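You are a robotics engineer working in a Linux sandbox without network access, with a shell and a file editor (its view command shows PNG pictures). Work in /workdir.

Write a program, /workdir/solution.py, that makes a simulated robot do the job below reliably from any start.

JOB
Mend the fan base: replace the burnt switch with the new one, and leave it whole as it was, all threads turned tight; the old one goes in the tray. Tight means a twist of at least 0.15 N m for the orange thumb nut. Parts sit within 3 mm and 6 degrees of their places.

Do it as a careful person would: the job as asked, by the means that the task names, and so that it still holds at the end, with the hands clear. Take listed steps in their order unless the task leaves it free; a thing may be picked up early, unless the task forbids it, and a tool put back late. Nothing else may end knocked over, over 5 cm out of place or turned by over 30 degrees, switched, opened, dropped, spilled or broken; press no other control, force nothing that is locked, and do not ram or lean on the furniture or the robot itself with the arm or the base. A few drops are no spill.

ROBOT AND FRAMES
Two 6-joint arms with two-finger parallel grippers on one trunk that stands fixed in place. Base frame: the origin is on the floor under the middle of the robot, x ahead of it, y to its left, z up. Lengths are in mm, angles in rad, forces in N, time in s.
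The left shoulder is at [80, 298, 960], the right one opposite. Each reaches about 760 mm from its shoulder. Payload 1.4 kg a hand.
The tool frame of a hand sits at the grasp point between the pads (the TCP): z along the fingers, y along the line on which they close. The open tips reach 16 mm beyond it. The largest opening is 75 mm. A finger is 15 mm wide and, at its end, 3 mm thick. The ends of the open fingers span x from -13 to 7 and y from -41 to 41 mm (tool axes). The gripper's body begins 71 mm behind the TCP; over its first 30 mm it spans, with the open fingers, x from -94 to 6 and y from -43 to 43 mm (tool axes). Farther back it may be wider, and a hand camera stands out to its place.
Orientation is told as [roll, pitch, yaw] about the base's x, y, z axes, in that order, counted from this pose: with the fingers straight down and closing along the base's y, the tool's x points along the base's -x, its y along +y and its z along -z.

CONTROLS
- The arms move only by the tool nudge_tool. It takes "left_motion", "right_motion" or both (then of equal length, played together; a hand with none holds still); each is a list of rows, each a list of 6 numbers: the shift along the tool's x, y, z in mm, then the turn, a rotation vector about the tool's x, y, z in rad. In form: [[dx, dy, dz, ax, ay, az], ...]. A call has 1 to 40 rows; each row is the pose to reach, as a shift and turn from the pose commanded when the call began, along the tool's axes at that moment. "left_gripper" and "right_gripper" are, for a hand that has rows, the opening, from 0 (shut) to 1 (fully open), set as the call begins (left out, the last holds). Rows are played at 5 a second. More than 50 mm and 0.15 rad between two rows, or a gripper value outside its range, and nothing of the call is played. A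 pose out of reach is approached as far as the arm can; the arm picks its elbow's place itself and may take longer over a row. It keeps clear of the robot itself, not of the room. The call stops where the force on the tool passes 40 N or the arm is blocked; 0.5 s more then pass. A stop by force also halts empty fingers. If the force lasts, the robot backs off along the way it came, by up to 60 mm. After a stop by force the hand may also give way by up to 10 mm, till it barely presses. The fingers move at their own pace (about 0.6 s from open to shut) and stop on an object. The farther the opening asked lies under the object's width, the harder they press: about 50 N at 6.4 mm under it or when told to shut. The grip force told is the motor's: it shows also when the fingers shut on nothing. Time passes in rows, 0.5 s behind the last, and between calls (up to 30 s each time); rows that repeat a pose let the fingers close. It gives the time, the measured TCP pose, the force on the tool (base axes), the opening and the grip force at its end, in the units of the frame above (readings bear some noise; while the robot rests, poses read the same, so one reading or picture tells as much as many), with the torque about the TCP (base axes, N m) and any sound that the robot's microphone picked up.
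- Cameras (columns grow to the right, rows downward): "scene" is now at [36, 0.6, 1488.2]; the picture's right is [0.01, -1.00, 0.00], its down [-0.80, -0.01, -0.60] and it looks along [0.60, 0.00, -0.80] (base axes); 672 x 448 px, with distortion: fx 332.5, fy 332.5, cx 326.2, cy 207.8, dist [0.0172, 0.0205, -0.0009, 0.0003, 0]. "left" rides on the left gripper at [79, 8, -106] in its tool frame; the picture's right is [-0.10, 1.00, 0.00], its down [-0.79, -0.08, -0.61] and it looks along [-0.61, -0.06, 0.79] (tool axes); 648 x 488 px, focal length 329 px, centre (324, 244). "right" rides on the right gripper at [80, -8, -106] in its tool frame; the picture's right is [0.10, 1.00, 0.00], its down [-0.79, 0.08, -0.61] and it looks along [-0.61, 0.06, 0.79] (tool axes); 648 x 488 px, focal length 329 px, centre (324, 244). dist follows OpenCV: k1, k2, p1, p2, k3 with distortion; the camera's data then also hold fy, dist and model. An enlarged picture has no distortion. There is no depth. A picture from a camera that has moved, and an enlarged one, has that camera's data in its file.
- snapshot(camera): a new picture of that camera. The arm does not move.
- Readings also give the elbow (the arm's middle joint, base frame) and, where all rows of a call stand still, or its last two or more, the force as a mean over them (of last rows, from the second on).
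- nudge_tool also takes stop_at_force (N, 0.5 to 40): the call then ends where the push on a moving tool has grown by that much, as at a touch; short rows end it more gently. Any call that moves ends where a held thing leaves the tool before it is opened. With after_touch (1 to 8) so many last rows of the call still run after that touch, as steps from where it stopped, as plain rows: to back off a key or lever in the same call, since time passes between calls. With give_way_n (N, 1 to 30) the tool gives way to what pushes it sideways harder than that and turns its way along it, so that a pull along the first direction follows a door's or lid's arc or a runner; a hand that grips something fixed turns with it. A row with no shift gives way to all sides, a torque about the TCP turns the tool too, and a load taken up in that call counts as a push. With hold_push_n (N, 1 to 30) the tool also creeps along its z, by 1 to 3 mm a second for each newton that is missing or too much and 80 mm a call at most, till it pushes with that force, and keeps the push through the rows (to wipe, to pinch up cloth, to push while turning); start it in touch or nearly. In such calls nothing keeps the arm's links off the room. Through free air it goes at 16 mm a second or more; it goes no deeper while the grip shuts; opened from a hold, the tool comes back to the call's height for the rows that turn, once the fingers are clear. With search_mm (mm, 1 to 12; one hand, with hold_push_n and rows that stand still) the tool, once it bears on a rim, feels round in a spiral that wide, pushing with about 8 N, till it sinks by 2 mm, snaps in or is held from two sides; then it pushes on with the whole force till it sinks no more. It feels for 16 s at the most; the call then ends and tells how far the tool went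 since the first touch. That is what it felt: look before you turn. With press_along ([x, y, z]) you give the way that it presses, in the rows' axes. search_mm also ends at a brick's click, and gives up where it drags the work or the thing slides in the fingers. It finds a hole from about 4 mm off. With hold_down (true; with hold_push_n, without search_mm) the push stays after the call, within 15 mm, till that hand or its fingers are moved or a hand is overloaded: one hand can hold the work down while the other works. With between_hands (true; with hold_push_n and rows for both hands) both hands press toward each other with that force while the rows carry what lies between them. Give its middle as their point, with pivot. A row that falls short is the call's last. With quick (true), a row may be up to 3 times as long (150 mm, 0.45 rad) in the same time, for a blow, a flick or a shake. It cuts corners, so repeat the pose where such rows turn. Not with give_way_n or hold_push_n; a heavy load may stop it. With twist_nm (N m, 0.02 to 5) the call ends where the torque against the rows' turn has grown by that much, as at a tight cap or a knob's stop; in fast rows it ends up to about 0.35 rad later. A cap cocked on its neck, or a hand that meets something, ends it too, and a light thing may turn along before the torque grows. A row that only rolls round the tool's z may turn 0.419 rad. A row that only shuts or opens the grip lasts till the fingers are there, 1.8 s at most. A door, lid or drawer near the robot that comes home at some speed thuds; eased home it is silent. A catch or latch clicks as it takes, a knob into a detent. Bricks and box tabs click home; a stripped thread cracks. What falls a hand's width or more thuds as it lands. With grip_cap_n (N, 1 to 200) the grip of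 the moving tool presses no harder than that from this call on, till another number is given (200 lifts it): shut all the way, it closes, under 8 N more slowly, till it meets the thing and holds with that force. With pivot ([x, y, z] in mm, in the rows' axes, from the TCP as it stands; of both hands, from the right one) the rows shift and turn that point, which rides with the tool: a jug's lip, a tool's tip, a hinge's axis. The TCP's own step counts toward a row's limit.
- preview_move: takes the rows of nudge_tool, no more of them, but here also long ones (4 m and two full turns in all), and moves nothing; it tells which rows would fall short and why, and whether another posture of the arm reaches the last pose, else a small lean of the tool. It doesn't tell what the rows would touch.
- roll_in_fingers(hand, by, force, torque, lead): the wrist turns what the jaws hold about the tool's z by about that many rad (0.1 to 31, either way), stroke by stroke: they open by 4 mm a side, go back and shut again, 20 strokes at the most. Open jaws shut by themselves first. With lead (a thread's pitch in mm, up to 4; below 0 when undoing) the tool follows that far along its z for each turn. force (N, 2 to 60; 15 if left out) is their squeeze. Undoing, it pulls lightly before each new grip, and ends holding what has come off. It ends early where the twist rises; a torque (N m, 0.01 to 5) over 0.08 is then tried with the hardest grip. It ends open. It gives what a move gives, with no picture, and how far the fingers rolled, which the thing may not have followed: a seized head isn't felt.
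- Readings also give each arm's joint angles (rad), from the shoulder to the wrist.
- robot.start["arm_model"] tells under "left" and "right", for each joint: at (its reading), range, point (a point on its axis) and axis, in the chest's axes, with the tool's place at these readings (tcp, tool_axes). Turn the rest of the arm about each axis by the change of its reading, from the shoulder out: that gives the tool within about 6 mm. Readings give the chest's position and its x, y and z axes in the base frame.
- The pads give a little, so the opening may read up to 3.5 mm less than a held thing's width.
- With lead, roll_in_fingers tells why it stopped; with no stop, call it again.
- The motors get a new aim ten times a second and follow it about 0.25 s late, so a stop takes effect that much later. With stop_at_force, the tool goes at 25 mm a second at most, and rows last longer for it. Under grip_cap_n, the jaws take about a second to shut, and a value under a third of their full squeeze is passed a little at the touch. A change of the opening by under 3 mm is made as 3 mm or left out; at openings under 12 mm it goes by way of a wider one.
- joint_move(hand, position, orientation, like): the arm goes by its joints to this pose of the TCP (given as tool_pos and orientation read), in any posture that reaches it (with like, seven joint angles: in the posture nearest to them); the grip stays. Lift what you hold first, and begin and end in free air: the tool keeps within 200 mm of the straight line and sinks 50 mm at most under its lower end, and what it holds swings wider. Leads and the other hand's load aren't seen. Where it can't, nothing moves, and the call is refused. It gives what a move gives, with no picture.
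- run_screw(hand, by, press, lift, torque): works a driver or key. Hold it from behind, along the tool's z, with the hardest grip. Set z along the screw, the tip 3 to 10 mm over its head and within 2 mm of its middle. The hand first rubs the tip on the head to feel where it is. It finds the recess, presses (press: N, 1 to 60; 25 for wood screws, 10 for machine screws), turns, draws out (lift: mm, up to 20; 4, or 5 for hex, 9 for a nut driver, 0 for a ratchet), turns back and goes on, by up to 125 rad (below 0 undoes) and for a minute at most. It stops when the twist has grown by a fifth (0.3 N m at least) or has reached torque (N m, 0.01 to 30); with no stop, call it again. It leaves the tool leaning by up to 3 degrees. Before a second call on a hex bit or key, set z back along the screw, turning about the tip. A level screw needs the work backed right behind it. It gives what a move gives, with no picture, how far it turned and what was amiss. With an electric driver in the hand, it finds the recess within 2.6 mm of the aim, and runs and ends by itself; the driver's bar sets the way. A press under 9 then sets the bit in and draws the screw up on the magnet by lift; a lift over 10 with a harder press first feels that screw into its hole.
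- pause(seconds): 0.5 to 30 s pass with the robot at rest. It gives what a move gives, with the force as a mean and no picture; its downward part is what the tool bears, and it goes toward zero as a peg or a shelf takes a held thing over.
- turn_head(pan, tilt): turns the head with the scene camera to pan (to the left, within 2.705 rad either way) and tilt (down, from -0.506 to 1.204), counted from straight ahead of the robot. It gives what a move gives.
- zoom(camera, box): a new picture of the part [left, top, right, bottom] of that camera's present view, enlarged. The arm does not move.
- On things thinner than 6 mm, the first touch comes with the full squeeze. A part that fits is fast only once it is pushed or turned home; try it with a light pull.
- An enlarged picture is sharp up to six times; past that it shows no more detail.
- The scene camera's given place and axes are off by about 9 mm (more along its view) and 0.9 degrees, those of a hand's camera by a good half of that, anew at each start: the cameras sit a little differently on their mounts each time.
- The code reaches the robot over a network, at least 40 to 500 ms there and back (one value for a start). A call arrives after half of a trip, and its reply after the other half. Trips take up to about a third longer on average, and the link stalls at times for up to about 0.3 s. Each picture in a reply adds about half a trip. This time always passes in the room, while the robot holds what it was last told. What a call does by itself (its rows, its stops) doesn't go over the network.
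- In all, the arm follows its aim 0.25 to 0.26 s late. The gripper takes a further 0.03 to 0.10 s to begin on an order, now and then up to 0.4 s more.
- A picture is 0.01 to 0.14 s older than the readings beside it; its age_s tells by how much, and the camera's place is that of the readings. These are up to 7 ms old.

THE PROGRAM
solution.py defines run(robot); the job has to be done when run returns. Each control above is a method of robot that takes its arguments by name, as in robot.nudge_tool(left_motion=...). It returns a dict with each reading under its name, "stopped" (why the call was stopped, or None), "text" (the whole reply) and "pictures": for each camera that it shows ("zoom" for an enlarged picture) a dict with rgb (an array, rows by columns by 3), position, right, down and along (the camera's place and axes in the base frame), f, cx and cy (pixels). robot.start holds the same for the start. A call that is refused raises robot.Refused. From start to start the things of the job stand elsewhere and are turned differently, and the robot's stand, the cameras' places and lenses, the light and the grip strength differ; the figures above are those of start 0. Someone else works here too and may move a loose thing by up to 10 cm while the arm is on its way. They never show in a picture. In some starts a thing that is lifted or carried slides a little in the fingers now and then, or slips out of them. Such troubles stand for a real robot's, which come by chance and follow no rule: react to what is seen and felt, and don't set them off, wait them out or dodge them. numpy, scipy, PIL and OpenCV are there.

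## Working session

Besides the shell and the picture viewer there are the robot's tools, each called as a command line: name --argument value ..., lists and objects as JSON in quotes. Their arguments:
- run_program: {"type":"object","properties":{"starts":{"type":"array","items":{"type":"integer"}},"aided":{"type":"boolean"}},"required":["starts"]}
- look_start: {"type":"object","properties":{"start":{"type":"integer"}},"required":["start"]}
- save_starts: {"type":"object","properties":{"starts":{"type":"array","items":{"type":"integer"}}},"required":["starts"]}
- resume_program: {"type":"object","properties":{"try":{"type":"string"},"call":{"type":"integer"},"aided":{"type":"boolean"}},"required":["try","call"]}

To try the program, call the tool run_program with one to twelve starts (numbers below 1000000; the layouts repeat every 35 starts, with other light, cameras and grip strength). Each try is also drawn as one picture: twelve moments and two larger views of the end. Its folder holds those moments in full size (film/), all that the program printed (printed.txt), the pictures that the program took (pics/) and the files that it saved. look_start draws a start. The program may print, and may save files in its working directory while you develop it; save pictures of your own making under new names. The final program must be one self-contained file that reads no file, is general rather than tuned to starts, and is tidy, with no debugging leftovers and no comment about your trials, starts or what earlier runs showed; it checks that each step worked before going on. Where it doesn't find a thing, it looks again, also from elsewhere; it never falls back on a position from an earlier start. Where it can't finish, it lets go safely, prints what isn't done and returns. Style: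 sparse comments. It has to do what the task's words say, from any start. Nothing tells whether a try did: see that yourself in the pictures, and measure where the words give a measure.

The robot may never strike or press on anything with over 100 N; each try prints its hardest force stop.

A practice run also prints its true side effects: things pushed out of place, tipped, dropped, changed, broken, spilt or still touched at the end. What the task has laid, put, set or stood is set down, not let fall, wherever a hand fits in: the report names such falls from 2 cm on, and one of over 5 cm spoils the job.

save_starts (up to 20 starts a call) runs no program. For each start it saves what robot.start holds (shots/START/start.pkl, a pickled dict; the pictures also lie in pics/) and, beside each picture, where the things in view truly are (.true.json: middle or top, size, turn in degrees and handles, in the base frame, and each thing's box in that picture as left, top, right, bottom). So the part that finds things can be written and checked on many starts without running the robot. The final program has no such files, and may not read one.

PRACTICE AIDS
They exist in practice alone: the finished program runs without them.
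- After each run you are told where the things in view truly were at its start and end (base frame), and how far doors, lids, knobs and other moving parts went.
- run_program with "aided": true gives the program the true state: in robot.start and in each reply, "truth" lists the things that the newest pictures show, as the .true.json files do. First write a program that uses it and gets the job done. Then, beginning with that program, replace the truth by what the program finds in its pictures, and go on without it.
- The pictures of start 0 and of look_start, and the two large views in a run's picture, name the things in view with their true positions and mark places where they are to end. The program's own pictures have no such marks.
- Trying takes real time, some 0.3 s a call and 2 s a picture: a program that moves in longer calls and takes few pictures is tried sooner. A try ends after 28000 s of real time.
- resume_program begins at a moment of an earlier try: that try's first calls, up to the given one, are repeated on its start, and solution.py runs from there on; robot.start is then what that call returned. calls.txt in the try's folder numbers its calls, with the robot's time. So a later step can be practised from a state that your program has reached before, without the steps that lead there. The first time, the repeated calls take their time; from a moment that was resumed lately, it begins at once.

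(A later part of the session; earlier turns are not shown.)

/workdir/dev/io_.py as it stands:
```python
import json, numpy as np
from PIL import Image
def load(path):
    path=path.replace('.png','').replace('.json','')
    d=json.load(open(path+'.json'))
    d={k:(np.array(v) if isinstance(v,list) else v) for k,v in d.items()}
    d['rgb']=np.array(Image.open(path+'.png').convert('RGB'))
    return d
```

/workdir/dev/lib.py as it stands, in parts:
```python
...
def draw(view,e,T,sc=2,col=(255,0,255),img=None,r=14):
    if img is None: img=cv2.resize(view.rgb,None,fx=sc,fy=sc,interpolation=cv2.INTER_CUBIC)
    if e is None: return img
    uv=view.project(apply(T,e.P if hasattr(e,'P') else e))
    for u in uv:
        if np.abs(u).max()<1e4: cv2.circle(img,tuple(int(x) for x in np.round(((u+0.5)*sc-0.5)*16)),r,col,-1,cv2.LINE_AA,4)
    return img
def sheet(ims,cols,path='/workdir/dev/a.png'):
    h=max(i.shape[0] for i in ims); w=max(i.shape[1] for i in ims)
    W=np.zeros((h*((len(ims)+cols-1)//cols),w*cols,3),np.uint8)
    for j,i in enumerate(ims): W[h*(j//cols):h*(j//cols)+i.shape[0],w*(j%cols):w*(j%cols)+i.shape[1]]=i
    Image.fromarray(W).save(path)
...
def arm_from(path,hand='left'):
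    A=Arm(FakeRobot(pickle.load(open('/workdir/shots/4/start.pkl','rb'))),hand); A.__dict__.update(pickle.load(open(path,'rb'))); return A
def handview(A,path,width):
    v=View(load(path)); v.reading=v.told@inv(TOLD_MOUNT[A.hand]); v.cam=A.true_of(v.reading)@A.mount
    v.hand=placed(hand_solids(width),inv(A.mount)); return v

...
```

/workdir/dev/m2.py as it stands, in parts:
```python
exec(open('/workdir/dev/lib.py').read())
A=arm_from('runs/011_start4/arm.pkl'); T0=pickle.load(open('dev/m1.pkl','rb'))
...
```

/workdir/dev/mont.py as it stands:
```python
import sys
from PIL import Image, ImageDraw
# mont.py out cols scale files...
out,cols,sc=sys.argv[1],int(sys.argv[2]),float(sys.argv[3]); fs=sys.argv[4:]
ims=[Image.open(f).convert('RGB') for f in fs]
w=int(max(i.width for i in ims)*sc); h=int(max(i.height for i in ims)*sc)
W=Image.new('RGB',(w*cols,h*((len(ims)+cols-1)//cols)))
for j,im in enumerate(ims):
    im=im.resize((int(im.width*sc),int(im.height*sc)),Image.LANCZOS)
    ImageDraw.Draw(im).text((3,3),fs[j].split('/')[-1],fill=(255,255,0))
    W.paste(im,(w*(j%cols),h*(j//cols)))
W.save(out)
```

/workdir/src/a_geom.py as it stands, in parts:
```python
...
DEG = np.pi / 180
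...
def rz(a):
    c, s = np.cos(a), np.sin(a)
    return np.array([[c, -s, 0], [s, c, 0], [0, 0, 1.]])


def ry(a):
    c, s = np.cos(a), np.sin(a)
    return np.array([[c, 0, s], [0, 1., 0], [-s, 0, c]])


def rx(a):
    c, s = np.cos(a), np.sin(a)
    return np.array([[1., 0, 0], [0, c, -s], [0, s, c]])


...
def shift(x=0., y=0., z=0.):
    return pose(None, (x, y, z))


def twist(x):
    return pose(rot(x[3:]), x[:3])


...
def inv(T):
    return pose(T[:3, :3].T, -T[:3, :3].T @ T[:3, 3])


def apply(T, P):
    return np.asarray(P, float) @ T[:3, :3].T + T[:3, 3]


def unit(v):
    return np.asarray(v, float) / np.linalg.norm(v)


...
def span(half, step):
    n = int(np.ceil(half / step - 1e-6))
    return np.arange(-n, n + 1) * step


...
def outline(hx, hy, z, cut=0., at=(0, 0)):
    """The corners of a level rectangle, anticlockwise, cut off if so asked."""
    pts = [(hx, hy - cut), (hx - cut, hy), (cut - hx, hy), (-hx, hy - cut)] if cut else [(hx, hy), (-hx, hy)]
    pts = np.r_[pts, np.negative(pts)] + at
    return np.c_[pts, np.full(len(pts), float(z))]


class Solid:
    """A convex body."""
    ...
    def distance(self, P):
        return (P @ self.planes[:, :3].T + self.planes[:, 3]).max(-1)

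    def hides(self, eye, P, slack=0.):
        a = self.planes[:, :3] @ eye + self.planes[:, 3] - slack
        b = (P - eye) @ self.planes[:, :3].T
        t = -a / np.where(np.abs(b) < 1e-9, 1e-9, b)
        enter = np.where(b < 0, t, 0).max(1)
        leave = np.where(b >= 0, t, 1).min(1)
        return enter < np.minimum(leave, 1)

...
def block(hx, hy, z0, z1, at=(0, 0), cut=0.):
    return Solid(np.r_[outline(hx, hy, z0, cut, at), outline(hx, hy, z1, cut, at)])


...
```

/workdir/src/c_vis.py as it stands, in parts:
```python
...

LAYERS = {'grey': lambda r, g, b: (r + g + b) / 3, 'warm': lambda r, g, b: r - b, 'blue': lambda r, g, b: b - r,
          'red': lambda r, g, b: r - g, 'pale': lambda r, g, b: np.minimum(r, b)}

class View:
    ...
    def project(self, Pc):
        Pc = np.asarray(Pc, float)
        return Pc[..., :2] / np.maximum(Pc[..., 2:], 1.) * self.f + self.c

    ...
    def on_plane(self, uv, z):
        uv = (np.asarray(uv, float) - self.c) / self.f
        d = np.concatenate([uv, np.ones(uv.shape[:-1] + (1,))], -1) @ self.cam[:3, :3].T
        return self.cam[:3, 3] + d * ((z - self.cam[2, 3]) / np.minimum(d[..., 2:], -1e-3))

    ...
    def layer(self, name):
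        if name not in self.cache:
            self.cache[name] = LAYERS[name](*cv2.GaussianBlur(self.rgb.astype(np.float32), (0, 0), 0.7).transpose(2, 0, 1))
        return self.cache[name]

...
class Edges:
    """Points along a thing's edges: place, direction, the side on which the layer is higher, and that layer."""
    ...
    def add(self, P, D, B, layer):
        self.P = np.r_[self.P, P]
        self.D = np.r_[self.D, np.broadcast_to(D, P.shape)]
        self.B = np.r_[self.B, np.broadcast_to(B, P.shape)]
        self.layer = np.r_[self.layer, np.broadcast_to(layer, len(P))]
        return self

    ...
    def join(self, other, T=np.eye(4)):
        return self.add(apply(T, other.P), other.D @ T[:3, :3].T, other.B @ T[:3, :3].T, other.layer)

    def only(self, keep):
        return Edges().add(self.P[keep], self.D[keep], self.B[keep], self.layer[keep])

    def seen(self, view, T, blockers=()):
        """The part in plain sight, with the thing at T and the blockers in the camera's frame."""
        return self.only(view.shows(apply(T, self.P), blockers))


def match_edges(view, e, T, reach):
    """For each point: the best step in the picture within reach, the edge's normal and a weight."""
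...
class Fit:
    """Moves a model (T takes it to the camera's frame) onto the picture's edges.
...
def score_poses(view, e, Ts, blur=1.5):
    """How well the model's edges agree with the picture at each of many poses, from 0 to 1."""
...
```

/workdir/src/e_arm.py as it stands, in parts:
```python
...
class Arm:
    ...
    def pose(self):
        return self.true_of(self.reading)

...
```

run_program --starts '[4,0,10,1]'

```text
start 4: the program ran to its end; ended at 130 s after 103 calls; force stops 0; side effects: none; picture: runs/014_start4/film.png
truly, at the start (base frame, mm): black base cover middle [380.0, 150.0, 838.0], turned -90.0 degrees; new switch middle [375.0, -29.0, 748.0], turned 51.0 degrees; orange thumb nut middle [324.0, 218.0, 828.0], turned -90.0 degrees; orange thumb nut middle [436.0, 82.0, 828.0], turned -90.0 degrees; scrap top [470.0, -150.0, 744.0], turned -90.0 degrees; tray middle [470.0, -150.0, 754.0], turned -90.0 degrees; switch block middle [270.0, -90.0, 745.0], turned -90.0 degrees; leaflet middle [617.0, 256.0, 873.0], turned -81.0 degrees
truly, at the end (base frame, mm): black base cover middle [380.0, 150.0, 838.0], turned -90.0 degrees; new switch middle [375.0, -29.0, 748.0], turned 51.0 degrees; orange thumb nut middle [324.0, 218.0, 828.0], turned -90.0 degrees; orange thumb nut middle [436.0, 82.0, 828.0], turned -90.0 degrees; scrap top [470.0, -150.0, 744.0], turned -90.0 degrees; leaflet middle [617.0, 256.0, 873.0], turned -81.0 degrees; tray middle [470.0, -150.0, 754.0], turned -90.0 degrees; switch block middle [270.0, -90.0, 745.0], turned -90.0 degrees

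start 0: the program ran to its end; ended at 133 s after 103 calls; force stops 0; side effects: none; picture: runs/014_start0/film.png
truly, at the start (base frame, mm): black base cover middle [530.0, 150.0, 838.0], turned -90.0 degrees; new switch middle [526.0, -195.0, 748.0], turned 176.0 degrees; orange thumb nut middle [474.0, 218.0, 828.0], turned -90.0 degrees; orange thumb nut middle [586.0, 82.0, 828.0], turned -90.0 degrees; scrap top [550.0, -104.0, 744.0], turned -175.0 degrees; switch block middle [420.0, -90.0, 745.0], turned -90.0 degrees; tray middle [550.0, -104.0, 754.0], turned -175.0 degrees
truly, at the end (base frame, mm): black base cover middle [530.0, 150.0, 838.0], turned -90.0 degrees; new switch middle [526.0, -195.0, 748.0], turned 176.0 degrees; orange thumb nut middle [474.0, 218.0, 828.0], turned -90.0 degrees; orange thumb nut middle [586.0, 82.0, 828.0], turned -90.0 degrees; scrap top [550.0, -104.0, 744.0], turned -175.0 degrees; leaflet middle [777.0, 159.0, 873.0], turned -90.0 degrees; switch block middle [420.0, -90.0, 745.0], turned -90.0 degrees; tray middle [550.0, -104.0, 754.0], turned -175.0 degrees

start 10: the program ran to its end; ended at 135 s after 103 calls; force stops 19, the hardest at 53 N; side effects: none; picture: runs/014_start10/film.png
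truly, at the start (base frame, mm): black base cover middle [530.0, 100.0, 838.0], turned -90.0 degrees; new switch middle [340.0, 9.0, 748.0], turned 88.0 degrees; orange thumb nut middle [474.0, 168.0, 828.0], turned -90.0 degrees; orange thumb nut middle [586.0, 32.0, 828.0], turned -90.0 degrees; scrap top [539.0, -139.0, 744.0], turned -134.0 degrees; switch block middle [420.0, -140.0, 745.0], turned -90.0 degrees; tray middle [539.0, -139.0, 754.0], turned -134.0 degrees
truly, at the end (base frame, mm): black base cover middle [530.0, 100.0, 838.0], turned -90.0 degrees; new switch middle [340.0, 9.0, 748.0], turned 88.0 degrees; orange thumb nut middle [474.0, 168.0, 828.0], turned -90.0 degrees; orange thumb nut middle [586.0, 32.0, 828.0], turned -90.0 degrees; scrap top [539.0, -139.0, 744.0], turned -134.0 degrees; leaflet middle [785.0, -25.0, 873.0], turned -97.0 degrees; switch block middle [420.0, -140.0, 745.0], turned -90.0 degrees; tray middle [539.0, -139.0, 754.0], turned -134.0 degrees

start 1: the program ran to its end; ended at 132 s after 103 calls; force stops 0; side effects: none; picture: runs/014_start1/film.png
truly, at the start (base frame, mm): black base cover middle [480.0, 150.0, 838.0], turned -90.0 degrees; new switch middle [337.0, 51.0, 748.0], turned 20.0 degrees; orange thumb nut middle [424.0, 218.0, 828.0], turned -90.0 degrees; orange thumb nut middle [536.0, 82.0, 828.0], turned -90.0 degrees; scrap top [478.0, -82.0, 744.0], turned 70.0 degrees; switch block middle [370.0, -90.0, 745.0], turned -90.0 degrees; tray middle [478.0, -82.0, 754.0], turned 70.0 degrees
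truly, at the end (base frame, mm): black base cover middle [480.0, 150.0, 838.0], turned -90.0 degrees; new switch middle [337.0, 51.0, 748.0], turned 20.0 degrees; orange thumb nut middle [424.0, 218.0, 828.0], turned -90.0 degrees; orange thumb nut middle [536.0, 82.0, 828.0], turned -90.0 degrees; scrap top [478.0, -82.0, 744.0], turned 70.0 degrees; leaflet middle [772.0, 141.0, 873.0], turned -78.0 degrees; switch block middle [370.0, -90.0, 745.0], turned -90.0 degrees; tray middle [478.0, -82.0, 754.0], turned 70.0 degrees
```

```bash
cd /workdir; for d in runs/014*; do stat -c '%w %y' $d/log.txt; tail -n 6 $d/log.txt | cut -c1-200 | grep joint_move; done
```

```text
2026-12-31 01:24:56.276981203 +0000 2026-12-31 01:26:00.954546142 +0000
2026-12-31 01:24:56.332981205 +0000 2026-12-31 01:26:02.264983614 +0000
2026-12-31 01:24:56.484981210 +0000 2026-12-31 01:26:11.021238802 +0000
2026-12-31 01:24:56.200981200 +0000 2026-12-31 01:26:00.998384899 +0000
```

```bash
cd /workdir && grep -a joint_move runs/014*/log.txt | cut -c1-200; grep -n stopped runs/014_start10/log.txt | head -8 | cut -c1-330; head -3 runs/014_start10/log.txt | cut -c1-250
python3 - <<'E'
import numpy as np, cv2
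import matplotlib
E
python3 - <<'E'
import numpy as np
np.set_printoptions(precision=1,suppress=True,linewidth=200)
for s in (4,0,1):
    R=np.load(f'runs/014_start{s}/rows.npy')
    lag=(R[:,6:12]-R[:,:6])*1000; dq=np.diff(R[:,6:12],axis=0,prepend=R[:1,6:12])*1000
    for half in (slice(0,50),slice(50,100)):
        L,D=lag[half],dq[half]
        up=[np.median(L[D[:,j]>3,j]) for j in range(6)]; dn=[np.median(L[D[:,j]<-3,j]) for j in range(6)]
        su=[np.std(L[D[:,j]>3,j]) for j in range(6)]
        print(s,'up',np.array(up),'down',np.array(dn),'sd',np.array(su))
R=np.load('runs/014_start4/rows.npy')
for i in range(1,24): print(int(R[i,18]),'dcmd',(R[i,:6]-R[i-1,:6])*1000,'dread',(R[i,6:12]-R[i-1,6:12])*1000,'lag',(R[i,6:12]-R[i,:6])*1000,R[i,12:15])
E
```

```text
runs/014_start0/log.txt:joint_move 0.551217794418335 [547.1 143.3 951.5] [545.2, 143.3, 949.5] t: 132.5
runs/014_start1/log.txt:joint_move 0.5401253700256348 [546.4 143.6 951. ] [547.7, 142.7, 953.2] t: 132.3
runs/014_start10/log.txt:joint_move 0.4459712505340576 [557.6 138.9 948.9] [559.3, 137.7, 950.1] t: 134.8
runs/014_start4/log.txt:joint_move 0.5489752292633057 [549.3 141.8 954.2] [550.8, 140.7, 956.3] t: 130.3
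48:  68.9 l n3 gNone at [580.3 125.4 955.1] lag [0. 0. 0.] [0. 0. 0.] F [-1.1  0.9 -1.3] M [ 0.03 -0.01 -0.02] w 75.0 0.1  {'stopped': 'stopped in row 3 (left hand): the force on the tool passed its limit at 40 N (the readings are from after the stop); the commanded pose is now the measured one', 'stops so far': '1, the hardest 
62:  86.6 l n3 gNone at [556.6  81.7 948. ] lag [0. 0. 0.] [0. 0. 0.] F [-36.8  11.1 -18.2] M [-0.01  0.02  0.  ] w 75.0 0.0  {'stopped': 'stopped in row 3 (left hand): the force on the tool passed its limit at 40 N (the readings are from after the stop); the commanded pose is now the measured one', 'stops so far': '2, the harde
63:  87.8 l n3 gNone at [558.9  84.5 937.2] lag [0. 0. 0.] [0. 0. 0.] F [-22.1   6.5  -9.8] M [ 0.05 -0.01  0.03] w 75.0 0.2  {'stopped': 'stopped in row 3 (left hand): the force on the tool passed its limit at 40 N (the readings are from after the stop); the commanded pose is now the measured one', 'stops so far': '3, the harde
64:  89.3 l n2 gNone at [557.3  87.2 921.3] lag [0. 0. 0.] [0. 0. 0.] F [-1.1 -0.1 -1.1] M [ 0.05  0.   -0.02] w 75.0 0.3  {'stopped': 'stopped in row 2 (left hand): the force on the tool passed its limit at 40 N (the readings are from after the stop); the commanded pose is now the measured one', 'stops so far': '4, the hardest 
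66:  92.5 l n2 gNone at [563.7  98.3 914.3] lag [0. 0. 0.] [0. 0. 0.] F [ 2.3 -0.9 -0.3] M [-0.07  0.01  0.04] w 75.0 0.1  {'stopped': 'stopped in row 2 (left hand): the force on the tool passed its limit at 40 N (the readings are from after the stop); the commanded pose is now the measured one', 'stops so far': '6, the hardest 
67:  93.8 l n4 gNone at [564.6  98.2 911.2] lag [0. 0. 0.] [0. 0. 0.] F [-24.1   7.6 -10.3] M [ 0.01 -0.02  0.01] w 75.0 0.1  {'stopped': 'stopped in row 4 (left hand): the force on the tool passed its limit at 40 N (the readings are from after the stop); the commanded pose is now the measured one', 'stops so far': '7, the harde
68:  95.1 l n5 gNone at [565.1 104.3 896.7] lag [0. 0. 0.] [0. 0. 0.] F [-8.7  1.9 -4.8] M [ 0.01 -0.08  0.  ] w 75.0 0.0  {'stopped': 'stopped in row 4 (left hand): the force on the tool passed its limit at 40 N (the readings are from after the stop); the commanded pose is now the measured one', 'stops so far': '8, the hardest 
69:  96.4 l n5 gNone at [561.1 105.3 901.2] lag [0. 0. 0.] [0. 0. 0.] F [ 1.9 -0.9  0. ] M [0.06 0.   0.  ] w 75.0 0.0  {'stopped': 'stopped in row 4 (left hand): the force on the tool passed its limit at 40 N (the readings are from after the stop); the commanded pose is now the measured one', 'stops so far': '9, the hardest at 
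  2.4 l n9 gNone at [398.3 198.5 961. ] lag [-1.7 -1.5  1. ] [-0.3  0.2  0.1] F [-2.4  0.6 -0.8] M [0.01 0.01 0.04] w 75.0 0.1  
  3.6 l n3 gNone at [400.3 197.  962.8] lag [ 1.7 -2.6  0.9] [-0.8 -0.5  0.3] F [-2.5  0.5 -0.9] M [-0.01  0.   -0.02] w 75.0 0.1  
  4.4 l n1 gNone at [398.6 196.1 962.3] lag [ 2.7 -1.3  0.9] [-0.2 -0.8  0.4] F [-0.7  1.2 -0.3] M [ 0.03 -0.04 -0.01] w 75.0 0.0  
4 up [-1.  -3.9  2.3 -9.1 -9.2 -8.7] down [1.1 3.8 0.9 7.7 7.7 8.9] sd [0.9 2.9 3.1 4.4 6.1 4.4]
4 up [-0.6 -0.4 31.2 -4.5 -9.9 -8.3] down [ 0.2 -7.9 -3.3 -1.1 12.   8.5] sd [ 1.1 16.6 35.1 21.   3.4  5.1]
0 up [ 0.1 -4.9 -0.1 -9.7 -6.9 -8.9] down [ 2.   2.4  2.5  9.   6.8 13.5] sd [1.8 3.1 4.8 3.9 5.7 4.6]
0 up [ -0.2  -4.3  50.5  -4.4 -10.1 -10.7] down [  0.8 -17.3  -1.9  -7.1  10.   11.6] sd [ 1.9 22.9 40.5 25.1  4.5  7.4]
1 up [ 0.1 -0.2  1.1 -6.6 -6.9 -8.3] down [ 1.9  5.  -0.6  8.5 10.3 13.4] sd [1.  3.1 3.5 3.7 6.2 4.5]
1 up [-0.7  1.9 14.9 -6.3 -9.6 -8.5] down [  1.5  -0.4  -7.4 -17.6  12.2  11. ] sd [ 1.3 15.2 38.9 16.2  4.3  8. ]
0 dcmd [  2.3   2.1   1.3   7.3 -12.5  -1.7] dread [-0.4  1.8  1.3  5.1 -4.2 -7.4] lag [-1.4 -3.3  1.5 -6.8  3.1  5.7] [-0.9  0.9 -0.6]
0 dcmd [ 0.9 -0.4  0.  -6.9 -1.   1.1] dread [ 1.8  4.9 -5.7  0.8  0.  -0.2] lag [-0.5  1.9 -4.2  0.9  4.1  4.5] [-3.1  0.5 -2. ]
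0 dcmd [  2.9   2.6  -7.2 -12.8  -0.4  -1.6] dread [ 2.7  2.8 -9.1  1.  -0.7 -0.3] lag [-0.7  2.2 -6.2 14.7  3.8  5.8] [-3.1  0.6 -1.1]
0 dcmd [  3.1  41.7 -20.6 -15.3  82.4  27. ] dread [  2.3  32.4  -7.6 -24.9  57.9  10.7] lag [ -1.5  -7.1   6.8   5.  -20.6 -10.5] [-3.2  1.1 -1.2]
0 dcmd [ -5.7 -18.    5.    3.1 -27.2 -12.5] dread [-2.2 -3.2 -5.3  0.1  6.5  3.9] lag [ 2.   7.8 -3.5  2.1 13.1  6. ] [ 2.1 -0.8  0.6]
0 dcmd [-38.8  -7.    7.    3.9 -45.3  47.1] dread [-37.8  -8.8   7.9  -0.6 -41.7  28.7] lag [  3.    6.   -2.7  -2.3  16.7 -12.4] [ 3.6 -0.7  0.5]
2 dcmd [  3.8  -4.8   4.7  -2.4   5.  -11.5] dread [-0.5 -4.9  5.3 -0.1 -3.1  5.5] lag [-1.4  5.9 -2.1 -0.1  8.6  4.5] [ 3.2 -0.7  0.6]
2 dcmd [  2.1 -26.9  -4.3   3.   10.1 -43.2] dread [  3.6 -25.6  -3.    0.5   1.8 -40.6] lag [ 0.1  7.2 -0.8 -2.7  0.3  7.1] [ 1.  -0.4 -0.6]
9 dcmd [0. 0. 0. 0. 0. 0.] dread [ 0.   0.  -0.4  0.4  0.   0. ] lag [ 0.1  7.2 -1.2 -2.2  0.3  7.1] [ 1.8 -0.4  0. ]
2 dcmd [  3.9  -2.9   4.3  12.7 -28.2   4.5] dread [  1.9  -7.9   9.8   5.9 -21.7  -0.1] lag [-1.9  2.2  4.2 -9.1  6.8  2.6] [ 3.1 -0.5  0.8]
0 dcmd [ 1.  -1.3  4.3  0.8  6.4 -2.1] dread [ 0.3  1.8 -1.9  6.6  1.4 -0.6] lag [-2.6  5.4 -1.9 -3.3  1.7  4.1] [-0.8  0.7 -1.4]
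2 dcmd [  -2.6  -16.6   32.6   14.7 -130.1  -95.4] dread [  -1.7  -22.9   40.4   10.1 -125.   -93.4] lag [-1.7 -0.9  5.9 -8.   6.9  6.1] [ 2.7 -0.6  0.7]
0 dcmd [ 7.5 -2.2 -1.7  4.9 20.9 23.7] dread [ 8.2 -0.2 -0.9  2.9  4.5  8.1] lag [-1.   1.1  6.7 -9.9 -9.5 -9.5] [ 1.  -0.4 -0.6]
0 dcmd [ -0.6  -2.1  19.6 -92.8   5.7   8.7] dread [ -1.4  -1.3  11.8 -62.7   4.1   9.6] lag [ -1.8   1.9  -1.2  20.2 -11.1  -8.5] [ 2.6 -0.3  0.8]
2 dcmd [ 2.4  1.4 -0.9  5.8 14.7 13.8] dread [  2.5  -0.5   6.2 -11.5  15.7  14.3] lag [ -1.7   0.    5.9   2.9 -10.1  -8. ] [ 2.6 -0.3  0.5]
2 dcmd [-33.9 -57.4  66.8  -2.9 -45.8  16.6] dread [-30.6 -55.4  62.8  -0.7 -25.5  19.2] lag [ 1.6  2.   1.9  5.1 10.3 -5.5] [ 2.7 -0.8  0.9]
2 dcmd [ 38.6  10.3  -9.5 -50.9  51.4 -79.3] dread [ 37.2   4.9 -11.9 -48.6  31.7 -62.4] lag [ 0.2 -3.4 -0.5  7.4 -9.4 11.4] [-0.1  0.   0.5]
2 dcmd [  5.2   3.3 -16.5  15.   24.    5.4] dread [  4.1   2.5 -12.9   1.2  24.6  -1.4] lag [-0.9 -4.2  3.1 -6.4 -8.8  4.6] [-2.   0.6 -0.7]
9 dcmd [0. 0. 0. 0. 0. 0.] dread [ 0.1  1.2 -1.2  1.2 -0.4 -1.9] lag [-0.9 -3.   1.9 -5.2 -9.2  2.7] [-0.8  0.2  0.1]
0 dcmd [ 1.9  5.  -9.   7.7  9.5  8.4] dread [  1.2   9.1 -15.1   9.9   6.6   1.2] lag [ -1.6   1.   -4.3  -3.  -12.   -4.5] [-2.7  1.2 -0.2]
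2 dcmd [-0.6  4.5 -7.5  3.4  5.4  3.2] dread [ 0.7 -2.6  3.5 -1.8  8.5  2.6] lag [-0.3 -6.1  6.8 -8.2 -8.9 -5.2] [-0.4  0.1  0.1]
0 dcmd [ 4.4  6.4 -6.  11.8  2.3  8.3] dread [  3.3   8.6 -10.3  11.2   5.1   5.4] lag [-1.4 -3.9  2.5 -8.9 -6.2 -8.1] [-2.8  1.4 -1.4]
2 dcmd [ 10.9 -40.4  28.1 -39.7 -79.9 -63.2] dread [ 11.2 -34.4  28.  -25.  -62.6 -52.5] lag [-1.1  2.1  2.3  5.8 11.2  2.7] [ 3.  -0.6  0.6]Traceback (most recent call last):
  File "<stdin>", line 2, in <module>
ModuleNotFoundError: No module named 'matplotlib'
```

View /workdir/runs/014_start10/film.png

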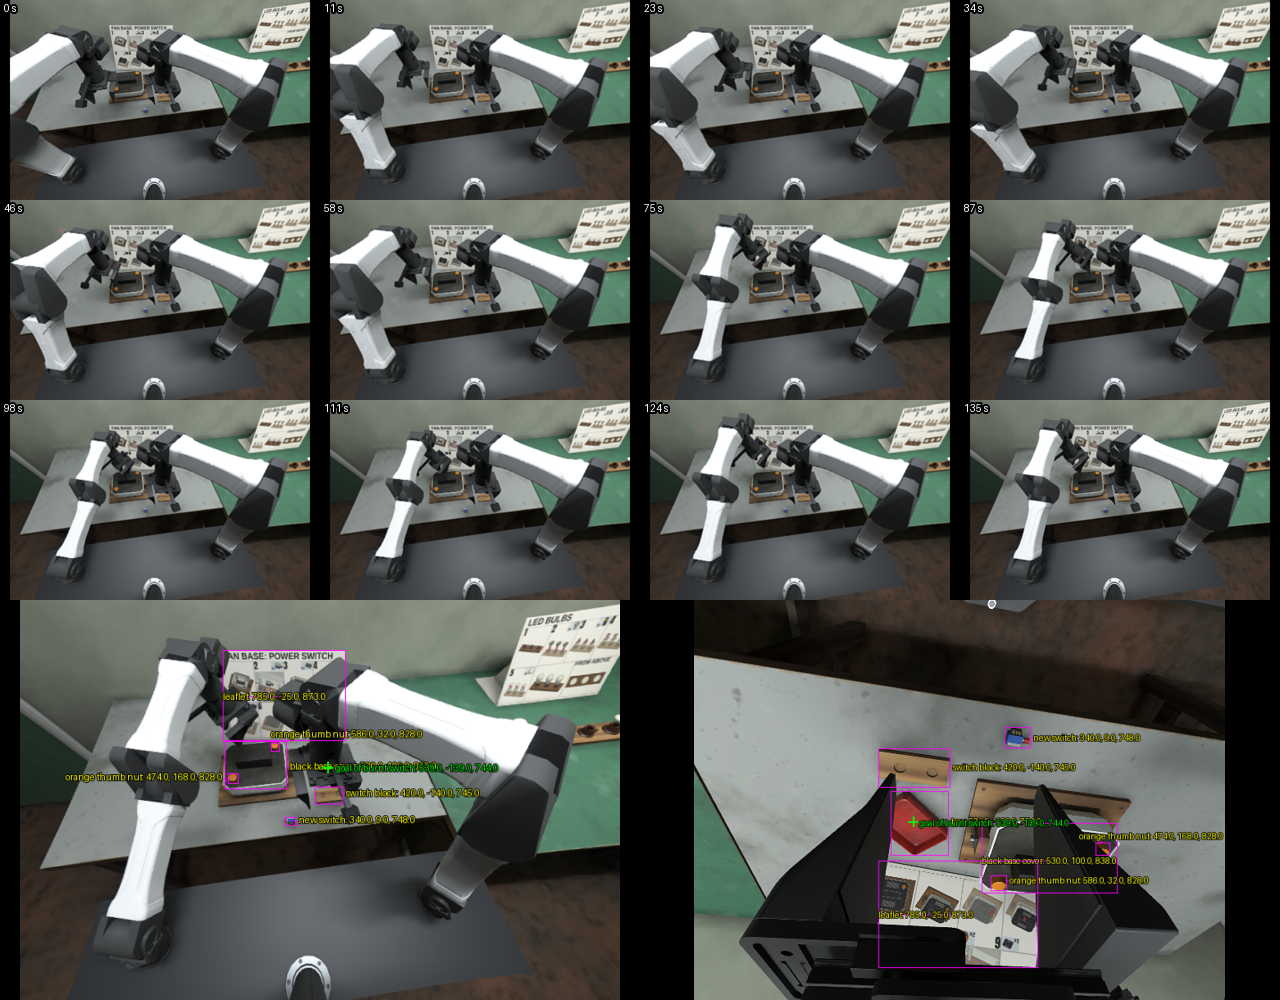

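```bash
cd /workdir && python3 - <<'E'
import numpy as np
np.set_printoptions(precision=2,suppress=True,linewidth=200)
R=np.concatenate([np.load(f'runs/014_start{s}/rows.npy') for s in (4,0,1,10)])
bend=R[:,8]-np.arctan2(60,245); F=np.linalg.norm(R[:,12:15],axis=1)
for a,b in zip([0,.1,.15,.2,.25,.3,.4,.5,.7],[.1,.15,.2,.25,.3,.4,.5,.7,3]):
    k=(bend>=a)&(bend<b)
    if k.any(): print(a,b,k.sum(),'F med/max',np.median(F[k]).round(1),F[k].max().round(1),'Fz sd',R[k,14].std().round(1))
E
cat dev/t6.py
```

```text
0 0.1 118 F med/max 1.2 4.3 Fz sd 0.7
0.1 0.15 27 F med/max 1.8 3.0 Fz sd 0.6
0.15 0.2 6 F med/max 2.7 25.1 Fz sd 4.4
0.2 0.25 32 F med/max 3.5 42.5 Fz sd 5.2
0.25 0.3 13 F med/max 2.4 10.1 Fz sd 1.3
0.3 0.4 4 F med/max 2.8 3.4 Fz sd 1.3
0.7 3 200 F med/max 2.6 4.6 Fz sd 0.8
exec(open('src/a_geom.py').read()); exec(open('src/b_kin.py').read())
lay=[(530,100,0),(530,150,0),(480,50,0),(530,200,0),(480,150,0),(430,100,0),(380,150,0),(445,-163,-45),(375,-163,-45)]
for x,y,a in lay:
  F=pose(rz(a*DEG),[x,y,740])
  for k,n in enumerate([(-56,68),(56,-68)]):
    obs=placed([block(18.5,56,80,121),post(13,80,100,(-n[0],-n[1]))],F)
    flat=placed([block(90,100,0,81)],F)
    for hand in('left','right'):
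      out=[]
      for lean in range(0,50,5):
        ok=[]
        yaws=np.arange(-180,181,5)
        for yaw in yaws:
            R=tool_axes(yaw*DEG,lean*DEG); G=np.array([1,0,9.])
            zz=82+7*np.cos(lean*DEG)+5.5*np.sin(lean*DEG)
            T=pose(R,apply(F,[n[0],n[1],zz])-R@G)
            good=True
            for dz in (0,20):
                q,st=solve_arm(hand,shift(z=dz)@T)
                good&=st>4 and np.minimum(q-Q_LOW,Q_HIGH-q).min()>0.08
            if good:
                P=apply(T,hand_skin(hand,36))
                good=clearance(P,obs)>3 and clearance(P[-50:],obs+flat)>6
            ok.append(good)
        lab,m=ndimage.label(ok)
        if m:
            b=np.argmax(np.bincount(lab)[1:])+1; ys=yaws[lab==b]; out.append(f'{lean}:{ys[0]}..{ys[-1]}')
      if out: print((x,y,a),k,hand,' '.join(out))
```

```bash
cd /workdir
python3 - <<'E'
import re
s=open('src/c_vis.py').read()
s=s.replace("""LAYERS = {'grey': lambda r, g, b: (r + g + b) / 3, 'warm': lambda r, g, b: r - b, 'blue': lambda r, g, b: b - r,
          'red': lambda r, g, b: r - g, 'pale': lambda r, g, b: np.minimum(r, b)}""",
"""LAYERS = {'grey': lambda r, g, b: (r + g + b) / 3, 'dark': lambda r, g, b: -np.maximum(np.maximum(r, g), b),
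          'pale': lambda r, g, b: np.minimum(r, b), 'warm': lambda r, g, b: r - b, 'blue': lambda r, g, b: b - r,
          'red': lambda r, g, b: r - g}""")
open('src/c_vis.py','w').write(s)
E
cat > src/d_body.py <<'E'


# ---------------------------------------------------------------- shapes

def prism(r, z0, z1, at=(0, 0), bevel=0., n=20):
    a = np.arange(n) * 2 * np.pi / n
    rings = [(r, z0), (r, z1 - bevel), (r - bevel, z1)] if bevel else [(r, z0), (r, z1)]
    return Solid(np.concatenate([np.c_[at[0] + s * np.cos(a), at[1] + s * np.sin(a), np.full(n, z)] for s, z in rings]))


class Shape:
    """Convex pieces, each with the layer in which it stands out, and marks on them."""

    def __init__(self, pieces, step, marks=None):
        self.solids, self.colours = [s for s, _ in pieces], np.array([c for _, c in pieces])
        self.marks = marks or Edges()
        self.corners = np.concatenate([s.corners for s in self.solids])
        self.middle = (self.corners.min(0) + self.corners.max(0)) / 2
        self.radius = np.linalg.norm(self.corners - self.middle, axis=1).max()
        rows = []
        for k, s in enumerate(self.solids):
            hull = ConvexHull(s.corners)
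            normals = hull.equations[:, :3]
            for i, j in np.ndindex(hull.neighbors.shape):
                other = hull.neighbors[i, j]
                if other > i and normals[i] @ normals[other] < 0.999:
                    a, b = s.corners[np.sort(np.delete(hull.simplices[i], j))]
                    n = max(1, round(np.linalg.norm(b - a) / step))
                    rows += [np.r_[a + (b - a) * (m + 0.75) / (n + 0.5), unit(b - a), normals[i], normals[other], k] for m in range(n)]
        self.rows = np.array(rows)

    def edges(self, eye):
        """The outlines and folds that are seen from a point."""
        P, D, N1, N2, owner = np.split(self.rows, [3, 6, 9, 12], 1)
        sight = eye - P
        sight /= np.linalg.norm(sight, axis=1, keepdims=True)
        a, b = (sight * N1).sum(1), (sight * N2).sum(1)
        rim = a * b < 0
        fold = (np.minimum(a, b) > 0.2) & ((N1 * N2).sum(1) < 0.6)
        P, D, out, colour, rim = (x[rim | fold] for x in (P, D, N1 + N2, self.colours[owner[:, 0].astype(int)], rim))
        plain = rim & (colour != 'grey')
        beyond = P + 0.7 * out + (P - eye) * 0.5
        for s, c in zip(self.solids, self.colours):
            plain &= ~(s.hides(eye, beyond) & (colour == c) & (s.distance(P) > 0.01))
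        e = Edges().add(P, D, -out * plain[:, None], np.where(plain, colour, 'grey')).join(self.marks)
        return e.only(~np.any([s.hides(eye, e.P, -0.15) for s in self.solids], 0))
E
cat > dev/m3.py <<'E'
exec(open('/workdir/dev/lib.py').read())
A=arm_from('runs/012_start4/arm.pkl')
F=pose(None,[380,150,740])
ALONG=pose(ry(np.pi/2))
def switch(p):
    plug=Solid(np.r_[outline(p['px'],p['py'],0.5),outline(p['px'],p['py'],-p['pz']),outline(p['px']-p['pc'],p['py']-p['pc'],-p['ph'])])
    cap=block((p['c1']-p['c0'])/2,p['cy'],p['cz'],p['ct'],((p['c1']+p['c0'])/2,0))
    at=shift(z=p['bz'])@ALONG
    return Shape([(block(p['hx'],p['hy'],0,p['h']),'blue'),(cap,'grey'),(plug,'dark'),(prism(p['br'],p['b0'],p['b1'],bevel=0.8).at(at),'red'),(prism(p['sr'],10,15,n=10).at(at),'grey')],1.5)
P=dict(hx=11,hy=7.5,h=14.7,c0=-9,c1=11.3,cy=7.8,cz=11.5,ct=15,px=8,py=4.5,pz=6,ph=8,pc=1.8,bz=7.5,br=4.2,b0=14.5,b1=23,sr=1.8)
V=[handview(A,f'runs/012_start4/pics/{k}_zoom',75) for k in (428,431,434,437,440)]
S=switch(P); Ts=[]
for v in V:
    best=(0,)
    for s in (1,-1):
        m=v.layer('blue')>30; ys,xs=np.nonzero(m); c=v.on_plane([xs.mean(),ys.mean()],750)
        for yaw in np.arange(0,360,10):
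            W=pose(rz(yaw*DEG)@rx(s*np.pi/2),[c[0],c[1],748])@shift(z=-7.5)
            T=inv(v.cam)@W; e=S.edges(inv(T)[:3,3])
            Tt=np.array([inv(v.cam)@shift(x,y,0)@W for x in span(3,1) for y in span(3,1)])
            sc=score_poses(v,e,Tt,5)
            if sc.max()>best[0]: best=(sc.max(),Tt[sc.argmax()],s,yaw)
    T=best[1]
    for r in ([20,14],[10,6],[4,3]): f=Fit(v,S.edges(inv(T)[:3,3]),T,r,(10,10,10,.2,.2,.2)); T=f.T
    print(best[0],best[2:],f.share,f.count,(v.cam@T)[:3,3],v.f); Ts.append(T)
pickle.dump(Ts,open('dev/m3.pkl','wb'))
def fitshape(V,Ts,make,P,free,reaches,prior=0.05):
    Ts=list(Ts); P=dict(P); n=len(V)
    for reach in reaches:
        S=make(P); Es=[]
        # numerical: signed shift of each edge point along model via plane offsets
        for it in range(1):
            H=np.zeros((6*n+len(free),)*2); g=np.zeros(len(H)); Ss=[make({**P,k:P[k]+1e-3}) for k in free]; meds=[]
            for i,(v,T) in enumerate(zip(V,Ts)):
                e=S.edges(inv(T)[:3,3]).seen(v,T); q,nn,w=match_edges(v,e,T,reach)
                f=lambda X,TT:((v.project(apply(TT,X))-q)*nn).sum(1)
                r=f(e.P,T); J=[]
                for j in range(6):
                    x=np.zeros(6); x[j]=1e-3 if j<3 else 1e-5; J.append((f(e.P,T@twist(x))-r)/x[j])
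                for S2 in Ss:
                    X=np.r_[S2.rows[:,:3],S2.marks.P]; d=np.linalg.norm(e.P[:,None]-X[None],axis=2); k=d.argmin(1)
                    J.append(np.where(d.min(1)<3e-3,(f(X[k],T)-r)/1e-3,0))
                J=np.array(J).T; ww=w/(1+(r/max(.6,reach/3))**2)**2
                idx=np.r_[6*i:6*i+6,6*n:len(H)]
                H[np.ix_(idx,idx)]+=J.T@(J*ww[:,None]); g[idx]+=J.T@(ww*r); meds.append(np.median(np.abs(r[w>0])))
            H+=np.diag(np.r_[np.tile([.01]*3+[100]*3,n),[prior*100]*len(free)])
            x=-np.linalg.solve(H,g); Ts=[T@twist(x[6*i:6*i+6]) for i,T in enumerate(Ts)]
            for k,dx in zip(free,x[6*n:]): P[k]+=dx
    print(np.array(meds)); print(', '.join(f'{k}={P[k]:.2f}' for k in P))
    return Ts,P
Ts,P=fitshape(V,Ts,switch,P,[k for k in P if k not in('hx',)],[8,8,6,6,5,4,4,3,3,3])
S=switch(P)
for v,T in zip(V,Ts): print(apply(inv(F)@v.cam@T,[[0,0,7]]),np.degrees(np.arcsin((v.cam@T)[2,[0,2]])))
sheet([draw(v,S.edges(inv(T)[:3,3]),T,1,r=20) for v,T in zip(V,Ts)],3)
E
python3 dev/m3.py
```

```text
0.53896046 (1, np.int64(50)) 0.4550898203592814 76 [370.1  -32.96 753.12] 1478.6
0.38479248 (1, np.int64(50)) 0.47023809523809523 79 [368.68 -33.32 752.05] 1478.6
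0.29363474 (1, np.int64(320)) 0.3135593220338983 37 [382.1  -44.06 746.85] 1478.6
0.511149 (1, np.int64(50)) 0.46511627906976744 80 [368.8  -32.81 749.15] 1478.6
0.5801434 (1, np.int64(50)) 0.627906976744186 81 [368.31 -33.42 749.51] 1478.6
[0.28 0.37 0.58 0.46 0.18]
hx=11.00, hy=8.08, h=16.07, c0=-9.00, c1=11.34, cy=8.22, cz=12.23, ct=16.43, px=8.19, py=4.12, pz=5.65, ph=7.23, pc=1.12, bz=8.02, br=4.57, b0=15.28, b1=23.33, sr=2.11
[[  -7.21 -188.96    8.01]] [0.6  1.29]
[[  -6.66 -191.31    7.67]] [-0.47 -0.03]
[[   2.76 -203.66    2.62]] [ 1.22 -1.37]
[[  -4.37 -187.02    6.64]] [0.34 1.5 ]
[[  -5.92 -186.17    6.28]] [-0.34  0.52]
```

View /workdir/dev/a.png

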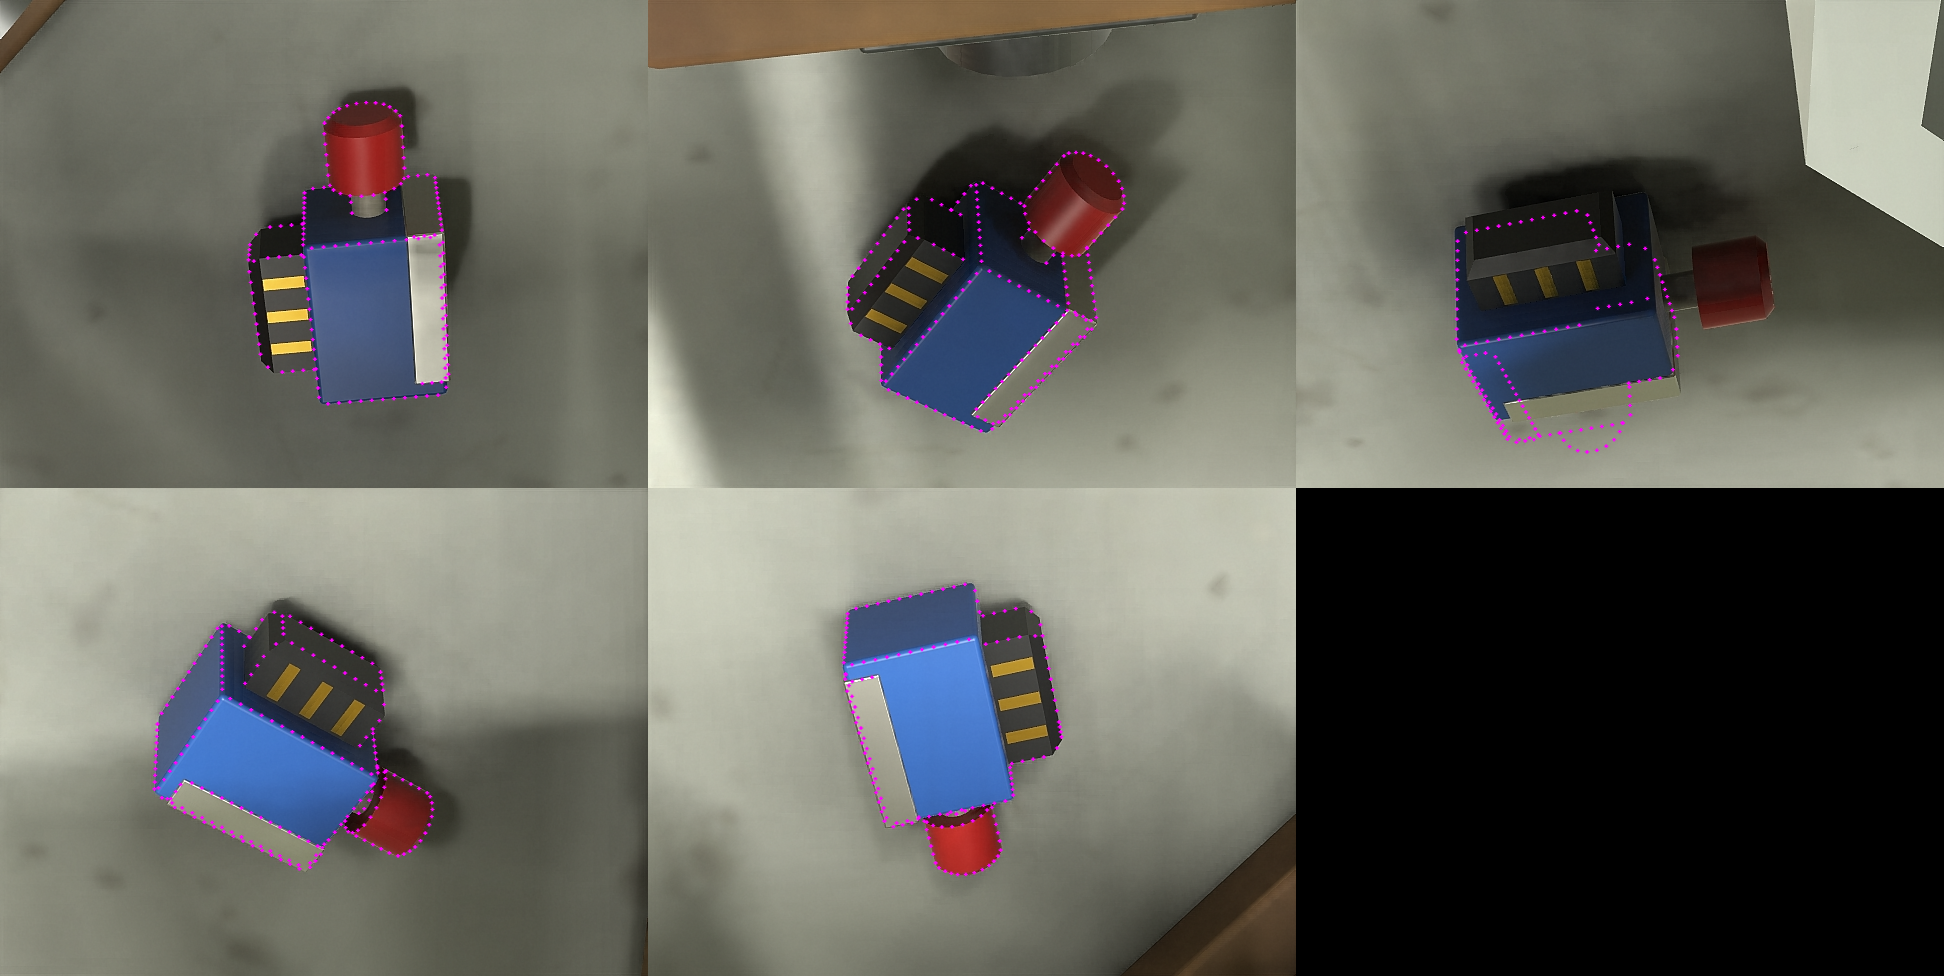

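```bash
cd /workdir && python3 dev/mont.py dev/a.png 4 0.75 runs/009_start4/pics/{007_left,140_zoom,144_zoom,153_zoom}.png runs/012_start4/pics/{340_left,354_left,359_left,365_left,371_left,379_left,386_left,395_zoom}.png
```

```text
(no output)
```

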